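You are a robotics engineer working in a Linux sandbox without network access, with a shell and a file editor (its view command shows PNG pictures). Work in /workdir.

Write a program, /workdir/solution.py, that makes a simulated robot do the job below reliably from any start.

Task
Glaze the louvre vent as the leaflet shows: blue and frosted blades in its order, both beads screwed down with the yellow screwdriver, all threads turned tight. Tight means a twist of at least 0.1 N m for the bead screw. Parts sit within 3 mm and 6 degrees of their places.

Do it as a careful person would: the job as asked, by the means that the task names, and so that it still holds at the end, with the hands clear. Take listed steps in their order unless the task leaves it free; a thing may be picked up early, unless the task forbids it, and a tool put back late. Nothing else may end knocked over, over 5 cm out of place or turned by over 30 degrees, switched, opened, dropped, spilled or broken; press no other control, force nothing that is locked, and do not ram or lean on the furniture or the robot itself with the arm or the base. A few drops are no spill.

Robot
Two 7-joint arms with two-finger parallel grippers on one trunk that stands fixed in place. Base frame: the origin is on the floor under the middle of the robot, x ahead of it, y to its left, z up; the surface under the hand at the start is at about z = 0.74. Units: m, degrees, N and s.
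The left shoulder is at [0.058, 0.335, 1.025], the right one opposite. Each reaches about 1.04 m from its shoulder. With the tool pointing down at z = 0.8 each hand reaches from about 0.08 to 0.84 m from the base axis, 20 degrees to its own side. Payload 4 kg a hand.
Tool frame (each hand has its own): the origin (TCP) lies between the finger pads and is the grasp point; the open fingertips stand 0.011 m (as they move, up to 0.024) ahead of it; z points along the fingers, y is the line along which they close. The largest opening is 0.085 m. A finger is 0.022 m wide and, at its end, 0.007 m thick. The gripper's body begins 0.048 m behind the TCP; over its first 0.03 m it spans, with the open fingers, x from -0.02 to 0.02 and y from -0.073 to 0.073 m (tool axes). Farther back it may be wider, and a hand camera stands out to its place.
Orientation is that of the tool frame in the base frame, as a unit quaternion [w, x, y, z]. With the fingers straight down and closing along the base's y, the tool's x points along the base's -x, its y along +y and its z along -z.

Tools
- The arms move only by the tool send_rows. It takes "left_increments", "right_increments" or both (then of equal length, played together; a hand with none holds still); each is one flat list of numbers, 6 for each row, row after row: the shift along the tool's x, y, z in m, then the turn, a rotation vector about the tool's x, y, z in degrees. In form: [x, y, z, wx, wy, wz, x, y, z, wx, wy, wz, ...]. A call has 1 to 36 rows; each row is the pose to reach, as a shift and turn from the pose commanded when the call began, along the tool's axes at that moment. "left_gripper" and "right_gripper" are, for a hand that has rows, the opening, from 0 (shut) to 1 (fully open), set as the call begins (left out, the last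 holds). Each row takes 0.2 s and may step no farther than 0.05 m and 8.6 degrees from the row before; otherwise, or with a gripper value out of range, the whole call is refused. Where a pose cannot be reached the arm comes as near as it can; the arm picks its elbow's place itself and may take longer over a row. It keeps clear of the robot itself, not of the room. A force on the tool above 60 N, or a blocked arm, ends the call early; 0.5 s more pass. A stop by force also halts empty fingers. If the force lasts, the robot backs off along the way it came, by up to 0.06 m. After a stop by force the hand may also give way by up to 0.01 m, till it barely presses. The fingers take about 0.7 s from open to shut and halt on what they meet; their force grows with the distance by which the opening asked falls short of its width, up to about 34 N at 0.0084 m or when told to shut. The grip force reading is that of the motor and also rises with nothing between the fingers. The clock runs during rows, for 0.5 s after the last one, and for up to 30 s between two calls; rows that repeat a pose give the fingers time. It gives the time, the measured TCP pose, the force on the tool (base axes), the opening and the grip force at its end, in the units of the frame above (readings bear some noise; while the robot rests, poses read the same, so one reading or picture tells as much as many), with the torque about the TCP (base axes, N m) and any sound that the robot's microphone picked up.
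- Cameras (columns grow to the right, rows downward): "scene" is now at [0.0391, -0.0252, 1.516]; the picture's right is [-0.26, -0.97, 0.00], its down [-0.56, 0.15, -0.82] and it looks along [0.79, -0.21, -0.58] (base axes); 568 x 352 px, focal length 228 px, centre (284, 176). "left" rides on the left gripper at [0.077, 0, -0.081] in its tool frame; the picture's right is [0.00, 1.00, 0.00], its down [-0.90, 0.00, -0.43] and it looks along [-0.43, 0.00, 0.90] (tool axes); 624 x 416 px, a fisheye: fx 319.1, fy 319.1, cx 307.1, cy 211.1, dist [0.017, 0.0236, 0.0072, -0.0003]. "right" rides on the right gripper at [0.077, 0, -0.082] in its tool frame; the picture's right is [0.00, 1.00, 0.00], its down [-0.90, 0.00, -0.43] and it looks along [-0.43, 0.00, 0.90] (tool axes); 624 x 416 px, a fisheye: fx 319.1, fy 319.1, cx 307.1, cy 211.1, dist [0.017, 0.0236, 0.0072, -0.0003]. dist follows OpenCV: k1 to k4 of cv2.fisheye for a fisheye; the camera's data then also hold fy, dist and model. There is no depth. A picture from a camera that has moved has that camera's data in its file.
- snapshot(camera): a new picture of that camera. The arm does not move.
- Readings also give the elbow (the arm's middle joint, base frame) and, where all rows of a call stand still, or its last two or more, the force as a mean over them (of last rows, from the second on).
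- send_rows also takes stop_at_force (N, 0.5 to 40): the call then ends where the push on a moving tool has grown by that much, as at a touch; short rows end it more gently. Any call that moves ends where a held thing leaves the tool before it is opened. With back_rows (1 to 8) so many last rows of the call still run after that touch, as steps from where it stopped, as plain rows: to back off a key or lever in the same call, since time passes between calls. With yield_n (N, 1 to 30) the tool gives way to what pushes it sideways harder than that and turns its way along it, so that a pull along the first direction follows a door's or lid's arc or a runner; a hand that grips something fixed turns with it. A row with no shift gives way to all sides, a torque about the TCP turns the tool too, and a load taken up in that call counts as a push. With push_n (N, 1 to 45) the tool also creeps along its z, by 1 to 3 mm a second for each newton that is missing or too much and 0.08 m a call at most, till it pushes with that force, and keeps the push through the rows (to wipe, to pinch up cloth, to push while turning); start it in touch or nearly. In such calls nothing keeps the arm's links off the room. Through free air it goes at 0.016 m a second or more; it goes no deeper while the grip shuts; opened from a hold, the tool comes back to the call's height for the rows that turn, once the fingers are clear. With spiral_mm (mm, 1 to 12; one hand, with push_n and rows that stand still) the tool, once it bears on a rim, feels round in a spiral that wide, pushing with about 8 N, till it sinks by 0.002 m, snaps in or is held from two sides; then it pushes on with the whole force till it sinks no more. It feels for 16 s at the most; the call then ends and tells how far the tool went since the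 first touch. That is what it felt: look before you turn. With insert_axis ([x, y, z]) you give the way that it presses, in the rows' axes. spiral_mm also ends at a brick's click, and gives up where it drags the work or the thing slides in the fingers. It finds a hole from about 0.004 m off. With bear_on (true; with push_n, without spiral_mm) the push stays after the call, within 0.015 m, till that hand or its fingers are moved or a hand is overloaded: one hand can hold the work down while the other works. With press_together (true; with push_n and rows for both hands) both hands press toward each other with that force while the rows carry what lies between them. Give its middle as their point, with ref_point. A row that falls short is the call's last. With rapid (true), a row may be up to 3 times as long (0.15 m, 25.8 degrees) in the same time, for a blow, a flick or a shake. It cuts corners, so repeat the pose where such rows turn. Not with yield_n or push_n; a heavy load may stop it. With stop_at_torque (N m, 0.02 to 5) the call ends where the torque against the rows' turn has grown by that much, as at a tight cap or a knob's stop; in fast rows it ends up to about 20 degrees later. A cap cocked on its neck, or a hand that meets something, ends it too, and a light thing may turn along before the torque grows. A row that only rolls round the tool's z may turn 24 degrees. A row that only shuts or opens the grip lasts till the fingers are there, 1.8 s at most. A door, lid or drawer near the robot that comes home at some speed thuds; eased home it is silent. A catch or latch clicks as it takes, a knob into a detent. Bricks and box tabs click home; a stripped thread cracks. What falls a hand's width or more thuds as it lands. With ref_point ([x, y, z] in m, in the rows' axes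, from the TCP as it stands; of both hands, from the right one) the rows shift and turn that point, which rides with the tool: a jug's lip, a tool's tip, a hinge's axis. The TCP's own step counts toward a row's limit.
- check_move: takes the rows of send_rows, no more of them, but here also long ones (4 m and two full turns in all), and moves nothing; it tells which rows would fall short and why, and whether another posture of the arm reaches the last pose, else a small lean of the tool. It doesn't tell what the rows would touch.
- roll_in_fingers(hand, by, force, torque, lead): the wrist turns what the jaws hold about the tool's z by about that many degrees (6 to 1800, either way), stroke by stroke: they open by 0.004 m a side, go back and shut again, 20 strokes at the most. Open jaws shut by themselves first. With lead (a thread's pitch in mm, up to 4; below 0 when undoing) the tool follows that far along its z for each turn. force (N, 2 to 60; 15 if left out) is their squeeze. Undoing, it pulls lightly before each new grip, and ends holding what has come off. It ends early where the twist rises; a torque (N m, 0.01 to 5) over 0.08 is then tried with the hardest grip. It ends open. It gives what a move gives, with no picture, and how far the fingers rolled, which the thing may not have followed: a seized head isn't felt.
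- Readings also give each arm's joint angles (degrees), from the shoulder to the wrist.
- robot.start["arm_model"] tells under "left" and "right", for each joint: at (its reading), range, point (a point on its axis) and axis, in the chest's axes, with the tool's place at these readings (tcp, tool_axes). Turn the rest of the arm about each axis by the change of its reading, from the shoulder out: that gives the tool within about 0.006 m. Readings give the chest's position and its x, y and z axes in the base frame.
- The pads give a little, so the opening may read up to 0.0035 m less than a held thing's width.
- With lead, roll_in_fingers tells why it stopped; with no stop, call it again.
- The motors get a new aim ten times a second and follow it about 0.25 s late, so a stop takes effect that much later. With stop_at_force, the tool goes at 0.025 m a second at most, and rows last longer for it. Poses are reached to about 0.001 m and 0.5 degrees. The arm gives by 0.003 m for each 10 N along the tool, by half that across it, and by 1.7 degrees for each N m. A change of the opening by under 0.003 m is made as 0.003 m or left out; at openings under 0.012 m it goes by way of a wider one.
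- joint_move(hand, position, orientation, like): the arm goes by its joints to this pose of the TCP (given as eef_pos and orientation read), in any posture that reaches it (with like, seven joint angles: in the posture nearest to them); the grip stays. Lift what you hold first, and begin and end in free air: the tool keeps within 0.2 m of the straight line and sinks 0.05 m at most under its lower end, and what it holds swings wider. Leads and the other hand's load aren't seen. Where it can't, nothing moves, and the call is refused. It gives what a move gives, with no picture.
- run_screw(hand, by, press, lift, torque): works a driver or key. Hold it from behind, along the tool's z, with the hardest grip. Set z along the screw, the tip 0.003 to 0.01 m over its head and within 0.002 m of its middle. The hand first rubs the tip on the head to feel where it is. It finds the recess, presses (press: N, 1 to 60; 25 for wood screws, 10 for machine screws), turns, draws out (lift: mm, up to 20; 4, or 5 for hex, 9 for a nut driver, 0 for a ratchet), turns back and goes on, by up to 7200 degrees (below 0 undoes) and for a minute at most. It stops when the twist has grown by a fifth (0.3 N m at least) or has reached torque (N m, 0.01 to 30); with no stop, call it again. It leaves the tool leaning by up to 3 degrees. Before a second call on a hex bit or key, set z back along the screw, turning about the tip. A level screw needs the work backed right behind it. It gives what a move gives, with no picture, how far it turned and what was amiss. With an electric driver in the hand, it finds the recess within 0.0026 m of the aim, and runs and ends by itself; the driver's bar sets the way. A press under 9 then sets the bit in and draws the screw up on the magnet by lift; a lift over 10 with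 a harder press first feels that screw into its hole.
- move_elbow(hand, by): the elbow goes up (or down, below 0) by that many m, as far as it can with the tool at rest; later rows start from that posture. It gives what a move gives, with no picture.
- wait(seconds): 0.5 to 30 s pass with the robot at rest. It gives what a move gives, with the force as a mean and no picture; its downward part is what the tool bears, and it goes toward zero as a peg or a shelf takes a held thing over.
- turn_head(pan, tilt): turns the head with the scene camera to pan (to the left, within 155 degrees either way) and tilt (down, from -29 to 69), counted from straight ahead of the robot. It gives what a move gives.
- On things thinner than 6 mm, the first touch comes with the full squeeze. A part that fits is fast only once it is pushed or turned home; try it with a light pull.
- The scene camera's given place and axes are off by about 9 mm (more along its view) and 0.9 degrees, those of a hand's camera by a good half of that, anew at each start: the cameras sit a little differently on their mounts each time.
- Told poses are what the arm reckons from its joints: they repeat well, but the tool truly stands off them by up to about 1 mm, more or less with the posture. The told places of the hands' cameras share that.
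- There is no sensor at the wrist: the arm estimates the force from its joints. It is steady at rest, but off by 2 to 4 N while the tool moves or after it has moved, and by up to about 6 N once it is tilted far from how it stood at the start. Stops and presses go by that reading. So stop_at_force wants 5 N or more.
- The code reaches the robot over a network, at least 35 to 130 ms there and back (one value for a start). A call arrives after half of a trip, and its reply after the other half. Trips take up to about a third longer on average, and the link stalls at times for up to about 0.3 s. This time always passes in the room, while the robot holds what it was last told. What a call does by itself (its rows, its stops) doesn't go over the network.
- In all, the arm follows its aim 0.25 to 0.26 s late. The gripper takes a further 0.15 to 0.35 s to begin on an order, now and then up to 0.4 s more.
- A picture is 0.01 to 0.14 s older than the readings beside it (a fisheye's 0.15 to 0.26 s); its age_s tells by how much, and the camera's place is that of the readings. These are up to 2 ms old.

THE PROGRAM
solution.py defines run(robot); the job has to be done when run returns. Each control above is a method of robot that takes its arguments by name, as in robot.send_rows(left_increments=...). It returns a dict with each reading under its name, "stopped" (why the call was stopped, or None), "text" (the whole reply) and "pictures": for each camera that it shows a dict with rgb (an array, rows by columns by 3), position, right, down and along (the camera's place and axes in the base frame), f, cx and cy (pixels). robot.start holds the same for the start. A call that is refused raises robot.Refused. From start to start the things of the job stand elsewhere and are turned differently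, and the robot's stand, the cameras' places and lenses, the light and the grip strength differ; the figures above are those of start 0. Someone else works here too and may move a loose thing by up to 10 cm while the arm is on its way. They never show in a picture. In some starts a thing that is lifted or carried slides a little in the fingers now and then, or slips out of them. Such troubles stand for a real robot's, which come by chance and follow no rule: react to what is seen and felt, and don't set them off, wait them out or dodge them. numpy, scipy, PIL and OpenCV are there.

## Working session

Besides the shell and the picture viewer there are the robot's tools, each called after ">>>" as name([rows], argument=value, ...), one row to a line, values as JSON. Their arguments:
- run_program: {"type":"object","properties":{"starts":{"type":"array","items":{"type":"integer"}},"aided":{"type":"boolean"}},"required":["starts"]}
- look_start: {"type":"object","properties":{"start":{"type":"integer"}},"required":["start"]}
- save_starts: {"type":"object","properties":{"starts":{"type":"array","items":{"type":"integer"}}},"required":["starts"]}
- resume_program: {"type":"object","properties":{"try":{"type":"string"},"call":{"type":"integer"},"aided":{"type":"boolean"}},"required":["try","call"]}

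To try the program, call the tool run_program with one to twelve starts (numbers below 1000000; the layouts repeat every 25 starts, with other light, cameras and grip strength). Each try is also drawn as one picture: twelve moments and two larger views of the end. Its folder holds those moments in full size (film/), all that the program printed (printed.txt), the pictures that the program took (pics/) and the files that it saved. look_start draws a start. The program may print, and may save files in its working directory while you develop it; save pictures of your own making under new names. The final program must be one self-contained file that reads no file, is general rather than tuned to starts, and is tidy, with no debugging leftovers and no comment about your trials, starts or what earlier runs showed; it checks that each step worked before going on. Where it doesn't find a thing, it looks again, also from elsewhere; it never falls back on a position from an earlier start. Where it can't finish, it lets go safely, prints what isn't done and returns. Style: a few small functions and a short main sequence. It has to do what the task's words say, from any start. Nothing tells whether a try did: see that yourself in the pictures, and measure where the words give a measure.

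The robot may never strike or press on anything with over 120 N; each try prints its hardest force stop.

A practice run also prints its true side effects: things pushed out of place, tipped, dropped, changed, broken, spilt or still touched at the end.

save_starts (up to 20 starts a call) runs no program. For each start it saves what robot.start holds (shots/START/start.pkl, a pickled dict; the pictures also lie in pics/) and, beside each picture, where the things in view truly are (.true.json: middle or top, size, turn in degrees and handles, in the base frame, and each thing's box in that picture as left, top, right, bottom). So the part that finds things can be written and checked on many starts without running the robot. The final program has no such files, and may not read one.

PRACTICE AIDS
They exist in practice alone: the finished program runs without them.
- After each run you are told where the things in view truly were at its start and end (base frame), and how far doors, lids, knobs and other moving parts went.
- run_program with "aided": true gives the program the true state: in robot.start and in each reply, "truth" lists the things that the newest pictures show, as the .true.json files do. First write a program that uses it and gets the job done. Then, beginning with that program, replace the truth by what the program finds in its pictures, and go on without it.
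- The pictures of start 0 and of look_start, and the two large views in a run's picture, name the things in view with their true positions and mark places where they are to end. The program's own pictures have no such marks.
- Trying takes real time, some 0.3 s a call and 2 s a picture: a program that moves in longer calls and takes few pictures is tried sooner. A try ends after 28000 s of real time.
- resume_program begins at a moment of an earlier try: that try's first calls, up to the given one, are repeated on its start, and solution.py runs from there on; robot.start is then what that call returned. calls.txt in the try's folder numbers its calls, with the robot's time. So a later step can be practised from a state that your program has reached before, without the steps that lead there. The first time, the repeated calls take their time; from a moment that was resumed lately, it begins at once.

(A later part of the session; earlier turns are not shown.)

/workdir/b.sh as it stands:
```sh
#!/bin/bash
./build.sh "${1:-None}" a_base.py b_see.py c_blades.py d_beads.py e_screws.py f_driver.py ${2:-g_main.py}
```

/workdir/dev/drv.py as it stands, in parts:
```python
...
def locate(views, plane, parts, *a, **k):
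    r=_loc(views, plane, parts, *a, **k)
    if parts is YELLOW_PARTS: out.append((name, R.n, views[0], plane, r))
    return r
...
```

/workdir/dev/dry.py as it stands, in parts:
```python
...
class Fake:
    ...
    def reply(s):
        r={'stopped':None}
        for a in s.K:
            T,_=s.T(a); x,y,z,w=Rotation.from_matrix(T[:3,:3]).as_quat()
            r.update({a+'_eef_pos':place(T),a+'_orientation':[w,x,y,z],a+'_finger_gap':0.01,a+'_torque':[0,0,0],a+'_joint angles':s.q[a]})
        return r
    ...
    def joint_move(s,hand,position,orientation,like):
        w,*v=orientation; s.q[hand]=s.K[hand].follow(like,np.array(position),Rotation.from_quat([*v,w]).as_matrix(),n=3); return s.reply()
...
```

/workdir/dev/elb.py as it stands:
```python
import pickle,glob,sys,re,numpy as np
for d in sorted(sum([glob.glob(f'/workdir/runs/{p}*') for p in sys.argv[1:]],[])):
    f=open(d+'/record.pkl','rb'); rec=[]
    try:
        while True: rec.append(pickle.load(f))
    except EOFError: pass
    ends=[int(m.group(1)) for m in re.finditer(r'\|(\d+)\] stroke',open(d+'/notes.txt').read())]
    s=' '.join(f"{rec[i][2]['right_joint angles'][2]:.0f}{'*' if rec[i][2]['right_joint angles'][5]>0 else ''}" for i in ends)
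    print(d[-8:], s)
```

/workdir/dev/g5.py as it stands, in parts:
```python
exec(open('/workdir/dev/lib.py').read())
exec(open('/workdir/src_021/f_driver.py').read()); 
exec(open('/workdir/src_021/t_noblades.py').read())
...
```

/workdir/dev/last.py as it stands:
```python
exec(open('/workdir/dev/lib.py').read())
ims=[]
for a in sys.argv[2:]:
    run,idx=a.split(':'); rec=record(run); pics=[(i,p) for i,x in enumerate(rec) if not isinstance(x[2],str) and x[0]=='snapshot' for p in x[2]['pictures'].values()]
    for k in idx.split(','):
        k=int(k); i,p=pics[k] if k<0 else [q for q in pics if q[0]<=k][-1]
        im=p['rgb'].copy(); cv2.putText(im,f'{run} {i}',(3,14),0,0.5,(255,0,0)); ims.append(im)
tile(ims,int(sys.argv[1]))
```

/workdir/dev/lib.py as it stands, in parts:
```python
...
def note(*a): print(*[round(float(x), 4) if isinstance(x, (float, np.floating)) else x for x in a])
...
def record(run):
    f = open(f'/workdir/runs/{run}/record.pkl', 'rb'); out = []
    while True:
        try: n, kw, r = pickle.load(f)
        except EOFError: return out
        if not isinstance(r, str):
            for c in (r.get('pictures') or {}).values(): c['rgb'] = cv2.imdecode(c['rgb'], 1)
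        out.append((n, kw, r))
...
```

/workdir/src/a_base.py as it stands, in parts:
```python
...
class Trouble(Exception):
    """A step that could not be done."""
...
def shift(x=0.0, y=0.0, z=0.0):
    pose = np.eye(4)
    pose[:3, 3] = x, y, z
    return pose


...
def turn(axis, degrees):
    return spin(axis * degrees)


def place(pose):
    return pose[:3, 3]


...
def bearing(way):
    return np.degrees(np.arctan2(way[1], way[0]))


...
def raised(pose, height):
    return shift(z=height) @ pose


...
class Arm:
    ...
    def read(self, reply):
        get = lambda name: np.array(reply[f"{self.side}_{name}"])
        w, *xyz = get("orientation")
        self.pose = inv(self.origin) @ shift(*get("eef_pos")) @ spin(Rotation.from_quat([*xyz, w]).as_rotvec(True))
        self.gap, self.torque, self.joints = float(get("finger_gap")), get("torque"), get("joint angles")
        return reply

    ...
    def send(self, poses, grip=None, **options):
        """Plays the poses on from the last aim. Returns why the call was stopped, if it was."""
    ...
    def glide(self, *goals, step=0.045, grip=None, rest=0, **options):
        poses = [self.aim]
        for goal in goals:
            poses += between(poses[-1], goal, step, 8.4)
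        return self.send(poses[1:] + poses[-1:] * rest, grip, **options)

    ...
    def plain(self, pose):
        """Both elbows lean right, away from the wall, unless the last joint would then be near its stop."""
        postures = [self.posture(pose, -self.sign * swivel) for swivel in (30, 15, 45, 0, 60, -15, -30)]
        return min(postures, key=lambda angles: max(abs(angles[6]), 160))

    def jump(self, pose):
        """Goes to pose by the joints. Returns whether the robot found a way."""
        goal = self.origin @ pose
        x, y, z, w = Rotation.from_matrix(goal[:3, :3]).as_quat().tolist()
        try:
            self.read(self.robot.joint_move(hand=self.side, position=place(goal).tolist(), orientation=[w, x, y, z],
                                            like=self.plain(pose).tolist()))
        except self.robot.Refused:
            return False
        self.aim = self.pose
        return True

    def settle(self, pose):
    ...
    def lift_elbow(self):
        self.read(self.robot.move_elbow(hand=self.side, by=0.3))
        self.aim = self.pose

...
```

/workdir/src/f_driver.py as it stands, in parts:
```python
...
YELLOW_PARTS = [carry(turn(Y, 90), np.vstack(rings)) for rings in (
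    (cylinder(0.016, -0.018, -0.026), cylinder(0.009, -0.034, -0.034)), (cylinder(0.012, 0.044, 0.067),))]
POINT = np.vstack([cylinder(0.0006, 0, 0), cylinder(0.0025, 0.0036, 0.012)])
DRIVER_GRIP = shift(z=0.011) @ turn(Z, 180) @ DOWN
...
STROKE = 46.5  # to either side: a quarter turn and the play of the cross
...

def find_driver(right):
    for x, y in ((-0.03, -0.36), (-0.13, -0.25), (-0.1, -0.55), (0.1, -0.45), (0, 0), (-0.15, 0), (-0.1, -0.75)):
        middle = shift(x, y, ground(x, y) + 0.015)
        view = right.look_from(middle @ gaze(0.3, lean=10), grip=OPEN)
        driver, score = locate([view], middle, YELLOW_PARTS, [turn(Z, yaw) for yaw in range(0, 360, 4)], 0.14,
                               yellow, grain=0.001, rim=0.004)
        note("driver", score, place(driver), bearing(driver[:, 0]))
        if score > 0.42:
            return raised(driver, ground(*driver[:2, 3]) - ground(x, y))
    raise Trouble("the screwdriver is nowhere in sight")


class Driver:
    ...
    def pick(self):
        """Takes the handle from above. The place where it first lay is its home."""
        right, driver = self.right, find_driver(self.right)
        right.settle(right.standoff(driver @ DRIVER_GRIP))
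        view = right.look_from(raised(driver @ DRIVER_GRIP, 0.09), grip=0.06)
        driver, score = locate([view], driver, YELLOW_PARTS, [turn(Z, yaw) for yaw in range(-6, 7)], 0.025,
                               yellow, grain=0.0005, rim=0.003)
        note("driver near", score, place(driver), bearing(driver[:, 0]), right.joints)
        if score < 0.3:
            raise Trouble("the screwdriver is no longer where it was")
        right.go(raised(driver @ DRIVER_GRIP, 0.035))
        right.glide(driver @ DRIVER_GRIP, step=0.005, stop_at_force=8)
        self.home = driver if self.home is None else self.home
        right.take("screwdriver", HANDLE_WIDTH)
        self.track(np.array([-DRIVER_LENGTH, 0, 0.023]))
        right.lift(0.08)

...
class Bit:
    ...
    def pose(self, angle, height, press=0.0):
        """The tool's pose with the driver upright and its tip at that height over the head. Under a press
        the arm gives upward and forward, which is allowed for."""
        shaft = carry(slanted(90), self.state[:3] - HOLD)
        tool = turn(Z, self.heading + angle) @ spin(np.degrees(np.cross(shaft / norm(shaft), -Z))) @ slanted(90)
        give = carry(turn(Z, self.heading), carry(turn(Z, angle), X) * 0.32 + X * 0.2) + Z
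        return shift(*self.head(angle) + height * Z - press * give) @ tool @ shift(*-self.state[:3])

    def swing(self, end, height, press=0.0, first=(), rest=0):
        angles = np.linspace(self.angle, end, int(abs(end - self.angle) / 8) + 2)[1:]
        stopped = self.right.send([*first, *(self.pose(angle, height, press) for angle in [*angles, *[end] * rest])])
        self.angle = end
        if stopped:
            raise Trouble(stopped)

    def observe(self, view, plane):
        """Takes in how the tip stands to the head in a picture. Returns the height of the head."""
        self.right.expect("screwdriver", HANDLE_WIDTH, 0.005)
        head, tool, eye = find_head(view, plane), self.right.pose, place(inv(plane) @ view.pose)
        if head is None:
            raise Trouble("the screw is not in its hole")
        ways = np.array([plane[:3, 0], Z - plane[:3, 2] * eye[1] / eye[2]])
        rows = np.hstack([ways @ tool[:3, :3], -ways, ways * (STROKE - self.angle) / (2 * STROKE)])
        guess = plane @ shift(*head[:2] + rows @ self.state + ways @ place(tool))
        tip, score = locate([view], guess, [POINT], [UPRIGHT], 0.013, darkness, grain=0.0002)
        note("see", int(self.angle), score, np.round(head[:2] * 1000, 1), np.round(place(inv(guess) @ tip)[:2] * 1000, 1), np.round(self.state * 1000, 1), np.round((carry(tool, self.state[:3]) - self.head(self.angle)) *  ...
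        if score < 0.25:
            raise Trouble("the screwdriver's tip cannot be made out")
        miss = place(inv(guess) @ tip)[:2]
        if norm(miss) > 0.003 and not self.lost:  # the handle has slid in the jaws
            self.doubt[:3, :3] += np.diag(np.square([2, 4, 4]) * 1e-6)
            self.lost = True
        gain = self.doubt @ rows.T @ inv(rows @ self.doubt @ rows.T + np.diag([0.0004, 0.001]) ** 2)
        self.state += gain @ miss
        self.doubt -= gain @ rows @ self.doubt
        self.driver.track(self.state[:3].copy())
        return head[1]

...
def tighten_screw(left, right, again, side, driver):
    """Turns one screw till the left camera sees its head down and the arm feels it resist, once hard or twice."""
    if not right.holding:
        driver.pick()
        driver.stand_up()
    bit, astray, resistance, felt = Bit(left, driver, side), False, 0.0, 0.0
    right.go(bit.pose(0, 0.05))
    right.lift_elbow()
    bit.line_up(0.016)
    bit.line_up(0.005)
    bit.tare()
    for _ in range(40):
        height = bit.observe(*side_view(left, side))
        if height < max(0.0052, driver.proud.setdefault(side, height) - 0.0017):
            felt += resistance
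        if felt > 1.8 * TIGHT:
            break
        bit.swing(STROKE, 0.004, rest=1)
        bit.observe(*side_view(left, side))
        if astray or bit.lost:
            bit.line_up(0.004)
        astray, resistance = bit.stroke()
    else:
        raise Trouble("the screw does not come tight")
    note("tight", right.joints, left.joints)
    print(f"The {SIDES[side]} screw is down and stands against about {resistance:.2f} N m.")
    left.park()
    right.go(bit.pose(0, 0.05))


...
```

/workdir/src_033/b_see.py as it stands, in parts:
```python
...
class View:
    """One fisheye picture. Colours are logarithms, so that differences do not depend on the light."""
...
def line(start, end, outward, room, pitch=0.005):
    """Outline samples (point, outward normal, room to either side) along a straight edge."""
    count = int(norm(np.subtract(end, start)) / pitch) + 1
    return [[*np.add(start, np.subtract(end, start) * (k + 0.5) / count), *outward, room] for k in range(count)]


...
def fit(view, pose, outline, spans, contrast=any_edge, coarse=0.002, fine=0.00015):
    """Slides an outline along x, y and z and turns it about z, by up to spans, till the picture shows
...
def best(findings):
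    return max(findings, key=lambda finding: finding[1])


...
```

```bash
cd /workdir && cat > dev/drv2.py <<'EOF'
exec(open('/workdir/dev/lib.py').read())
data=pickle.load(open('/tmp/d1.pkl','rb'))+pickle.load(open('/tmp/d2.pkl','rb'))
SHAFT=[s for side in (-1,1) for s in line((0.075,side*0.003,-0.005),(0.16,side*0.003,-0.011),side*Y,0.002)]
def dark_edge(i,o): return np.tanh((o.max(axis=-1)-i.max(axis=-1))/0.5)
for name,n,d,plane,(drv,score) in data:
    v=View.__new__(View); v.__dict__=d
    t=time.time(); res=[]
    for way in (drv, drv@shift(0.033)@turn(Z,180)):
        p,s=fit(v,way,SHAFT,(0,0.005,0,4),coarse=0.001,fine=0.001); 
        res.append((round(float(s),2), round(bearing(p[:,0]),1)))
    print(name[-3:],n,round(float(score),2),np.round(place(drv),3),round(bearing(drv[:,0])),res,round(time.time()-t,2))
EOF
python dev/drv2.py | sed 's/np.float64//g' | awk 'NR<=16 || NR%3==0'
```

```text
123 220 0.64 [-0.047 -0.359 -0.049] 0 [(0.55, (-0.3)), (0.09, (-176.0))] 0.01
123 265 0.65 [-0.047 -0.36  -0.049] 0 [(0.5, (-0.3)), (0.1, (-176.0))] 0.01
123 305 0.64 [-0.047 -0.36  -0.049] 0 [(0.52, (-0.3)), (0.1, (-176.0))] 0.01
123 308 0.48 [-0.044 -0.36  -0.049] 1 [(0.75, (-0.0)), (0.09, (-177.0))] 0.01
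123 318 0.59 [-0.051 -0.355 -0.049] 0 [(0.66, (-1.0)), (0.09, (-176.0))] 0.01
123 321 0.44 [-0.048 -0.355 -0.049] 0 [(0.71, (-2.0)), (0.06, (176.0))] 0.01
123 339 0.47 [-0.143 -0.293 -0.049] -168 [(0.31, (-167.0)), (0.58, (15.0))] 0.01
123 342 0.29 [-0.143 -0.294 -0.049] -167 [(0.16, (-168.0)), (0.59, (14.7))] 0.01
123 348 0.47 [-0.143 -0.293 -0.049] -168 [(0.34, (-166.7)), (0.58, (15.0))] 0.01
123 351 0.29 [-0.151 -0.295 -0.049] -167 [(0.22, (-167.3)), (0.67, (14.3))] 0.01
123 357 0.47 [-0.144 -0.293 -0.049] -168 [(0.32, (-166.7)), (0.58, (15.3))] 0.01
123 360 0.28 [-0.151 -0.296 -0.049] -167 [(0.22, (-167.3)), (0.66, (14.3))] 0.01
123 366 0.47 [-0.143 -0.293 -0.049] -168 [(0.31, (-167.3)), (0.59, (15.7))] 0.01
123 369 0.29 [-0.151 -0.296 -0.049] -167 [(0.23, (-167.0)), (0.66, (12.7))] 0.01
102 220 0.64 [-0.049 -0.36  -0.049] 0 [(0.61, (0.0)), (0.11, (-176.0))] 0.01
102 257 0.65 [-0.048 -0.36  -0.049] 0 [(0.62, (0.7)), (0.12, (-176.0))] 0.01
102 291 0.48 [-0.047 -0.359 -0.049] 0 [(0.77, (-1.7)), (0.09, (-176.0))] 0.01
105 341 0.63 [-0.048 -0.359 -0.049] 0 [(0.5, (-0.7)), (0.13, (-176.3))] 0.01
108 250 0.64 [-0.05  -0.36  -0.049] 0 [(0.48, (-1.3)), (0.1, (-176.0))] 0.01
110 256 0.63 [-0.048 -0.359 -0.049] 0 [(0.53, (0.0)), (0.08, (-176.0))] 0.01
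110 347 0.63 [-0.048 -0.36  -0.049] 0 [(0.39, (0.0)), (0.09, (-176.0))] 0.01
112 251 0.64 [-0.048 -0.36  -0.049] 0 [(0.54, (-1.0)), (0.1, (-176.0))] 0.01
114 237 0.61 [-0.049 -0.36  -0.049] 0 [(0.7, (-0.3)), (0.11, (-176.3))] 0.01
114 370 0.6 [-0.049 -0.36  -0.049] 0 [(0.68, (0.3)), (0.11, (-176.0))] 0.01
115 251 0.64 [-0.049 -0.36  -0.049] 0 [(0.61, (-0.3)), (0.13, (-176.3))] 0.01
117 220 0.68 [-0.05  -0.36  -0.049] 0 [(0.7, (-0.3)), (0.1, (-176.0))] 0.01
117 316 0.47 [-0.049 -0.36  -0.049] 0 [(0.73, (0.0)), (0.09, (-176.0))] 0.01
119 279 0.63 [-0.05  -0.36  -0.049] 0 [(0.56, (-0.3)), (0.09, (-176.0))] 0.01
120 252 0.64 [-0.049 -0.359 -0.049] 0 [(0.5, (-1.3)), (0.13, (-176.0))] 0.01
120 342 0.49 [-0.048 -0.358 -0.049] 1 [(0.7, (-0.3)), (0.1, (-175.0))] 0.01
124 302 0.65 [-0.047 -0.36  -0.049] 0 [(0.51, (0.0)), (0.08, (-176.0))] 0.01
```

```bash
cd /workdir && python - <<'EOF'
def sub(p, *pairs):
    p='src/'+p; s=open(p).read()
    for a,b in pairs:
        assert s.count(a)==1,(p,a,s.count(a))
        s=s.replace(a,b)
    open(p,'w').write(s)
sub('f_driver.py',
 ('POINT = np.vstack(','''SHAFT = [sample for side in (-1, 1)
         for sample in line((0.075, side * 0.003, -0.005), (0.16, side * 0.003, -0.011), side * Y, 0.002)]
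POINT = np.vstack('''),
 ('''def find_driver(right):
''','''def find_driver(right):
    """By the yellow ends of its handle; the shaft tells which way it points."""
'''),
 ('''        note("driver", score, place(driver), bearing(driver[:, 0]))
        if score > 0.42:
''','''        driver, shaft = best((way, fit(view, way, SHAFT, (0, 0.005, 0, 4), coarse=0.001, fine=0.001)[1])
                             for way in (driver, driver @ shift(0.033) @ turn(Z, 180)))
        note("driver", score, shaft, place(driver), bearing(driver[:, 0]))
        if score > 0.3 and score + shaft > 0.8:
'''),
 ('''        if score < 0.3:
            raise Trouble("the screwdriver is no longer''','''        if score < 0.25:
            raise Trouble("the screwdriver is no longer'''),
 ('''        stopped = self.right.send([*first, *(self.pose(angle, height, press) for angle in [*angles, *[end] * rest])])
''','''        stopped = self.right.glide(*first, *(self.pose(angle, height, press) for angle in angles), rest=rest)
'''),
 ('''        bit.swing(STROKE, 0.004, rest=1)
''','''        if right.joints[2] > 0:  # the elbow has wandered toward the other arm
            bit.swing(0, 0.004)
            right.lift_elbow()
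            note("elbow", right.joints)
        bit.swing(STROKE, 0.004, rest=1)
'''))
sub('a_base.py',
 ('''            self.read(self.robot.joint_move(hand=self.side, position=place(goal).tolist(), orientation=[w, x, y, z],
                                            like=self.plain(pose).tolist()))
        except self.robot.Refused:
            return False
        self.aim = self.pose
        return True
''','''            reply = self.read(self.robot.joint_move(hand=self.side, position=place(goal).tolist(),
                                                    orientation=[w, x, y, z], like=self.plain(pose).tolist()))
        except self.robot.Refused:
            return False
        self.aim = self.pose
        if reply["stopped"]:
            raise Trouble(reply["stopped"])
        return True
'''))
EOF
cat > dev/drv3.py <<'EOF'
exec(open('/workdir/dev/lib.py').read())
data=pickle.load(open('/tmp/d1.pkl','rb'))+pickle.load(open('/tmp/d2.pkl','rb'))
seen=set()
for name,n,d,plane,(drv,score) in data:
    if name in seen: continue
    seen.add(name)
    v=View.__new__(View); v.__dict__=d
    res=[]
    for x,y in ((-0.03,-0.1),(-0.03,-0.62),(0.25,-0.3),(-0.3,-0.3),(0.2,-0.1)):
        driver, score = locate([v], shift(x,y,-0.049), YELLOW_PARTS, [turn(Z, yaw) for yaw in range(0, 360, 8)], 0.14, yellow, grain=0.001, rim=0.004)
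        driver, shaft = best((way, fit(v, way, SHAFT, (0, 0.005, 0, 4), coarse=0.001, fine=0.001)[1]) for way in (driver, driver @ shift(0.033) @ turn(Z, 180)))
        res.append(f'{score:.2f}+{shaft:.2f}')
    print(name,res)
EOF
python dev/drv3.py; python - <<'EOF'
import pickle,glob,collections,re
c=collections.Counter()
for d in sorted(glob.glob('/workdir/runs/034*')+glob.glob('/workdir/runs/02[89]*')):
    f=open(d+'/record.pkl','rb')
    try:
        while True:
            n,kw,r=pickle.load(f)
            if n in('joint_move','move_elbow') and not isinstance(r,str): c[n,r['stopped']]+=1
    except EOFError: pass
print(c)
EOF
```

```text
034_start123 ['0.07+0.37', '0.01+0.11', '0.01+0.30', '0.07+0.27', '0.07+0.36']
034_start102 ['0.06+0.27', '0.03+0.10', '0.01+0.04', '0.05+0.49', '0.07+0.35']
034_start105 ['0.06+0.42', '0.03+0.27', '0.00+0.75', '0.05+0.09', '0.09+0.38']
034_start108 ['0.06+0.58', '0.01+0.20', '0.01+0.27', '0.09+0.32', '0.07+0.40']
034_start110 ['0.05+0.35', '0.01+0.12', '0.01+0.34', '0.08+0.30', '0.08+0.33']
034_start112 ['0.06+0.25', '0.01+0.09', '0.01+0.75', '0.08+0.37', '0.08+0.36']
034_start114 ['0.07+0.60', '0.01+0.08', '0.01+0.63', '0.09+0.33', '0.07+0.40']
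034_start115 ['0.06+0.25', '0.00+0.18', '0.01+0.19', '0.05+0.07', '0.08+0.39']
034_start117 ['0.06+0.37', '0.00+0.08', '0.01+0.25', '0.09+0.31', '0.07+0.36']
034_start119 ['0.05+0.11', '0.00+0.32', '0.01+0.04', '0.08+0.25', '0.07+0.37']
034_start120 ['0.07+0.34', '0.01+0.08', '0.01+0.96', '0.08+0.25', '0.07+0.47']
034_start124 ['0.06+0.29', '0.04+0.21', '0.01+0.29', '0.02+0.33', '0.08+0.37']
Counter({('joint_move', None): 950, ('move_elbow', None): 287, ('joint_move', 'stopped (right hand): the held thing left the tool; the commanded pose is now the measured one'): 1})
```

```bash
cd /workdir && python - <<'EOF'
p='src/f_driver.py'; s=open(p).read()
a=s[s.index('        driver, shaft = best('):s.index('            return raised(driver, ground')]
b='''        shaft = lambda way: fit(view, way, SHAFT, (0, 0.005, 0, 4), coarse=0.001, fine=0.001)[1]
        reverse = driver @ shift(0.033) @ turn(Z, 180)
        note("driver", score, shaft(driver), shaft(reverse), place(driver), bearing(driver[:, 0]))
        if score > 0.3:
            driver = reverse if shaft(reverse) > shaft(driver) + 0.08 else driver
'''
open(p,'w').write(s.replace(a,b))
EOF
sed -n '/^def find_driver/,/^class Driver/p' src/f_driver.py; ./b.sh "('034_start123', 333)"; sed -n '326,340p' runs/034_start123/calls.txt
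```

```text
def find_driver(right):
    """By the yellow ends of its handle; the shaft tells which way it points."""
    for x, y in ((-0.03, -0.36), (-0.13, -0.25), (-0.1, -0.55), (0.1, -0.45), (0, 0), (-0.15, 0), (-0.1, -0.75)):
        middle = shift(x, y, ground(x, y) + 0.015)
        view = right.look_from(middle @ gaze(0.3, lean=10), grip=OPEN)
        driver, score = locate([view], middle, YELLOW_PARTS, [turn(Z, yaw) for yaw in range(0, 360, 4)], 0.14,
                               yellow, grain=0.001, rim=0.004)
        shaft = lambda way: fit(view, way, SHAFT, (0, 0.005, 0, 4), coarse=0.001, fine=0.001)[1]
        reverse = driver @ shift(0.033) @ turn(Z, 180)
        note("driver", score, shaft(driver), shaft(reverse), place(driver), bearing(driver[:, 0]))
        if score > 0.3:
            driver = reverse if shaft(reverse) > shaft(driver) + 0.08 else driver
            return raised(driver, ground(*driver[:2, 3]) - ground(x, y))
    raise Trouble("the screwdriver is nowhere in sight")


class Driver:
326 554.5 s send_rows
327 557.7 s send_rows
328 559.0 s joint_move
329 561.8 s send_rows
330 563.4 s move_elbow
331 566.6 s send_rows
332 569.6 s send_rows
333 569.7 s snapshot
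334 571.7 s send_rows
335 576.8 s joint_move
336 578.8 s send_rows
337 585.3 s joint_move
338 586.9 s send_rows
339 587.0 s snapshot
340 590.7 s joint_move
```

```bash
cd /workdir && ./b.sh "('034_start123', 328)"
```

```text
(no output)
```

>>> resume_program(try="034_start123", call=328)

```text
start 123: the program ran to its end; ended at 1143 s after 354 calls; force stops 0; side effects: none; picture: runs/035_start123/film.png
truly, at the start (base frame, m): blue blade middle [0.695, 0.246, 0.79], turned -90.0 degrees; frosted blade middle [0.695, 0.21, 0.79], turned -90.0 degrees; frosted blade middle [0.695, 0.318, 0.79], turned -90.0 degrees; blue blade middle [0.695, 0.282, 0.79], turned -90.0 degrees; frosted blade middle [0.695, 0.39, 0.79], turned -90.0 degrees; blue blade middle [0.695, 0.354, 0.79], turned -90.0 degrees; glazing bead middle [0.695, -0.215, 0.768], turned 0.0 degrees; glazing bead middle [0.695, -0.275, 0.768], turned 0.0 degrees; bead screw middle [0.562, -0.08, 0.764], turned -112.0 degrees; bead screw middle [0.546, -0.348, 0.764], turned -12.0 degrees; louvre frame middle [0.72, 0.0, 0.79], turned -90.0 degrees
truly, at the end (base frame, m): blue blade middle [0.721, 0.099, 0.789], turned 90.0 degrees; frosted blade middle [0.721, 0.059, 0.789], turned 90.0 degrees; frosted blade middle [0.721, 0.019, 0.789], turned 90.0 degrees; blue blade middle [0.721, -0.021, 0.789], turned 90.0 degrees; frosted blade middle [0.721, -0.061, 0.789], turned 90.0 degrees; blue blade middle [0.72, -0.1, 0.789], turned 90.0 degrees; glazing bead middle [0.803, -0.001, 0.824], turned 90.0 degrees; glazing bead middle [0.639, 0.0, 0.824], turned 90.0 degrees; bead screw middle [0.638, 0.0, 0.824], turned -165.0 degrees; bead screw middle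 [0.802, -0.001, 0.824], turned -79.0 degrees; cross screwdriver middle [0.743, -0.361, 0.763], turned 3.0 degrees; louvre frame middle [0.72, 0.0, 0.79], turned -90.0 degrees; louvre job board middle [0.695, 0.0, 0.755], turned -90.0 degrees; louvre leaflet middle [1.028, -0.23, 0.873], turned -77.0 degrees
tightening the far screw: stopped in row 4 (right hand): the held thing left the tool; the commanded pose is now the measured one
tightening the far screw: stopped (right hand): the held thing left the tool; the commanded pose is now the measured one
The far screw is down and stands against about 0.68 N m.
The near screw is down and stands against about 0.62 N m.
```

```bash
cd /workdir; grep -v "twist" runs/035_start123/notes.txt | sed -n '102,135p' | cut -c1-170; echo ...; grep -n "elbow\|driver\|tight" runs/035_start123/notes.txt | tail -22 | cut -c1-150; python dev/elb.py 035; python dev/last.py 2 035_start123:-1,-2
```

```text
[559|328] EXTRA [('heard', 'thud')]
[559|328] STOP stopped (right hand): the held thing left the tool; the commanded pose is now the measured one
[559|328] TROUBLE tightening the far screw stopped (right hand): the held thing left the tool; the commanded pose is now the measured one
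[602|334] driver 0.4705 0.3101 0.5884 [-0.143 -0.293 -0.049] -168.0
[615|337] driver near 0.4911 [-0.1711 -0.3026 -0.049 ] 15.0 [-30.1  49.5 -60.6  92.4  46.3  66.1 150.1]
[630|344] upright [-30.3  49.  -44.9 127.2   6.  -72.6  30.8]
[634|346] EXTRA [('right hand out of reach, approached as far as the arm can', 'row 1')]
[639|349] see 46 0.7153 [-0.2  6.8] [13.   8.2] [-169.    0.   23.   82.    0.   18.    0.    0.    0.] [-0.5 -0.4 15.6]
[641|351] see 46 0.6657 [-0.6  7.8] [-3.  -1.8] [-166.2   -1.4    8.8   82.4    0.4   17.2    0.     0.     0. ] [ -6.6 -13.6  20.2]
[644|354] see 46 1.0395 [-1.   7.2] [ 3.4 -0.4] [-168.8    2.6    6.3   82.2    0.6   17.9    0.     0.     0. ] [ 0.5 -0.9  7.7]
[645|356] see 46 0.631 [-0.8  8.6] [-0.8 -0.4] [-168.9    0.5    3.7   82.2    0.6   17.9    0.     0.     0. ] [-2.3 -2.7  7.5]
[651|360] see -46 0.7516 [-0.6  7.6] [0. 2.] [-169.6    1.6    3.    82.2    0.6   18.     0.     0.     0. ] [-0.7 -0.2  2.7]
[654|362] see 46 0.6636 [-1.   7.4] [-0.4  1.8] [-169.4    2.     3.9   82.9    1.2   17.9    0.    -0.2    0.4] [-0.8  0.9  1.2]
[661|366] stroke astray [0.1918 0.2815 0.2389]
[661|367] see -46 0.7725 [-1.   7.4] [-1.  -0.2] [-169.     2.     3.6   82.6    1.1   18.     0.1   -0.2    0.3] [-0.1  0.1  4.3]
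[665|369] see 46 0.5824 [-0.6  7. ] [2.2 2.2] [-169.     1.6    4.2   82.5    1.1   18.     0.1   -0.2    0.3] [-0.6  1.2  4.9]
[668|372] see 46 1.1405 [-1.   6.2] [-1.2  1. ] [-167.9    0.2    1.7   82.4    1.1   17.9    0.1   -0.1    0.3] [ 1.3 -0.5  3.5]
[669|374] see 46 0.5703 [-0.6  7.2] [-0.2 -0.2] [-166.8   -0.4    3.5   82.5    1.    17.9    0.1   -0.1    0.2] [1.2 1.4 4.8]
[676|378] stroke None [0.1336 0.2888 0.2261]
[676|379] see -46 0.8117 [-1.   6.8] [0.  0.4] [-167.    -0.3    3.4   82.5    1.    17.9    0.1   -0.1    0.2] [-0.2 -0.6  3.8]
[680|381] see 46 0.6204 [-0.8  6.8] [ 1.  -0.2] [-166.9   -0.2    3.5   82.5    1.1   17.9    0.1   -0.1    0.3] [-0.5 -0.2  3.8]
[687|385] stroke None [0.1158 0.2239 0.2105]
[687|386] see -46 0.7445 [-0.8  6.4] [-0.4  0. ] [-166.8   -0.9    3.4   82.6    1.1   17.8    0.1   -0.2    0.3] [ 0.4 -1.   4.2]
[691|388] see 46 0.6204 [-0.6  6.4] [0.6 0.6] [-166.8   -1.1    3.7   82.6    1.1   17.8    0.1   -0.2    0.3] [ 0.3 -0.1  3.7]
[698|392] stroke None [0.118  0.1936 0.2121]
[698|393] see -46 0.8063 [-0.8  6.6] [-0.2  0.4] [-166.6   -1.5    3.4   82.6    1.2   17.8    0.1   -0.2    0.3] [-0.3 -0.3  5. ]
[702|395] see 46 0.6722 [-0.8  6.4] [0.8 0.6] [-166.5   -1.5    3.7   82.6    1.2   17.8    0.1   -0.2    0.3] [-0.3 -0.5  4.5]
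[709|399] stroke None [0.1249 0.221  0.2301]
[709|400] see -46 0.7277 [-0.8  6.6] [-0.8  1.2] [-166.3   -2.1    3.4   82.6    1.2   17.8    0.1   -0.2    0.3] [ 0.  -0.   4.1]
[713|402] see 46 0.6276 [-0.8  6.4] [-0.6 -0.4] [-166.    -2.     4.2   82.7    1.2   17.7    0.1   -0.2    0.4] [ 1.2 -0.2  4.1]
[720|406] stroke None [0.1416 0.1702 0.224 ]
[720|407] see -46 0.7889 [-0.8  6.4] [-0.2  1. ] [-166.2   -1.6    4.4   82.7    1.2   17.7    0.1   -0.2    0.4] [-0.9  0.9  4.4]
[723|409] see 46 0.6407 [-0.4  6.2] [-0.2  2. ] [-166.    -1.4    4.8   82.7    1.2   17.7    0.1   -0.2    0.4] [-0.7  0.4  4.3]
[730|413] stroke None [0.1226 0.2012 0.2131]
...
75:[376|220] driver 0.6383 0.5451 0.0923 [-0.047 -0.359 -0.049] 0.0
86:[439|265] driver 0.6544 0.5014 0.1003 [-0.047 -0.36  -0.049] 0.0
96:[493|305] driver 0.6364 0.515 0.0981 [-0.047 -0.36  -0.049] 0.0
97:[507|308] driver near 0.4818 [-0.0445 -0.3595 -0.049 ] 1.0 [-23.8  60.3 -54.7  61.   46.5  78.9 156.6]
99:[513|312] TROUBLE tightening the far screw stopped in row 4 (right hand): the held thing left the tool; the commanded pose is now the measured one
100:[531|318] driver 0.5906 0.658 0.0899 [-0.051 -0.355 -0.049] 0.0
101:[544|321] driver near 0.4414 [-0.0485 -0.355  -0.049 ] 0.0 [-24.2  60.1 -55.8  62.4  46.9  78.5 155.4]
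104:[559|328] TROUBLE tightening the far screw stopped (right hand): the held thing left the tool; the commanded pose is now the measured one
105:[602|334] driver 0.4705 0.3101 0.5884 [-0.143 -0.293 -0.049] -168.0
106:[615|337] driver near 0.4911 [-0.1711 -0.3026 -0.049 ] 15.0 [-30.1  49.5 -60.6  92.4  46.3  66.1 150.1]
224:[846|490] stroke tight [0.1599 0.2723 0.3605]
230:[856|498] stroke tight [0.0973 0.2723 0.3605]
232:[856|499] tight [ 16.8  61.8 -32.3  89.9 -25.3 -74.3  39.2] [   4.1   61.    11.7   79.3 -102.8   68.1   54.7]
362:[1095|666] stroke tight [0.0999 0.1411 0.1498]
364:[1095|667] tight [ 26.6  50.  -26.4 119.6 -32.3 -85.9  25.9] [  -3.3   50.6   -0.2  114.5 -107.9   66.7   83.9]
366:[1140|680] driver 0.6293 0.5017 0.0949 [-0.043 -0.365 -0.049] 4.0
367:[1140|680] driver back [ 0.0014 -0.0055  0.    ] 3.0
start123 -39 -39 -38 -39 -38 -39 -36 -39 -37 -36 -36 -37 -38 -35 -35 -36 -37 -28 -32 -28 -31 -29 -27 -33 -31 -30 -33 -30 -31 -31 -33 -34 -14 -33 -34 -35 -35 -33 -26
```

View /workdir/pics/b.png

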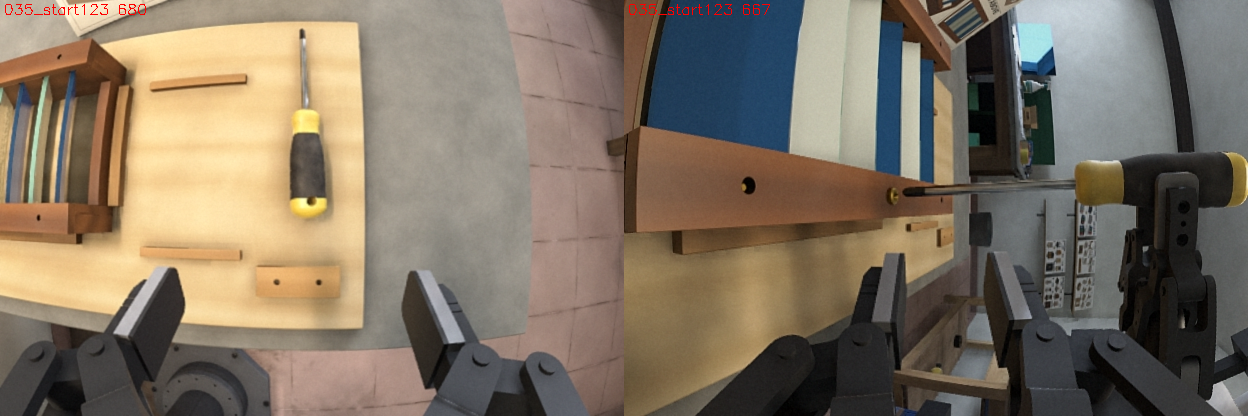

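```bash
cd /workdir && cp -r src src_035 && ./b.sh && grep -n "REPLAY =" solution.py
```

```text
1263:REPLAY = None
1274:    """Records replies; with REPLAY = (folder, calls) it first replays that many of an earlier try."""
```

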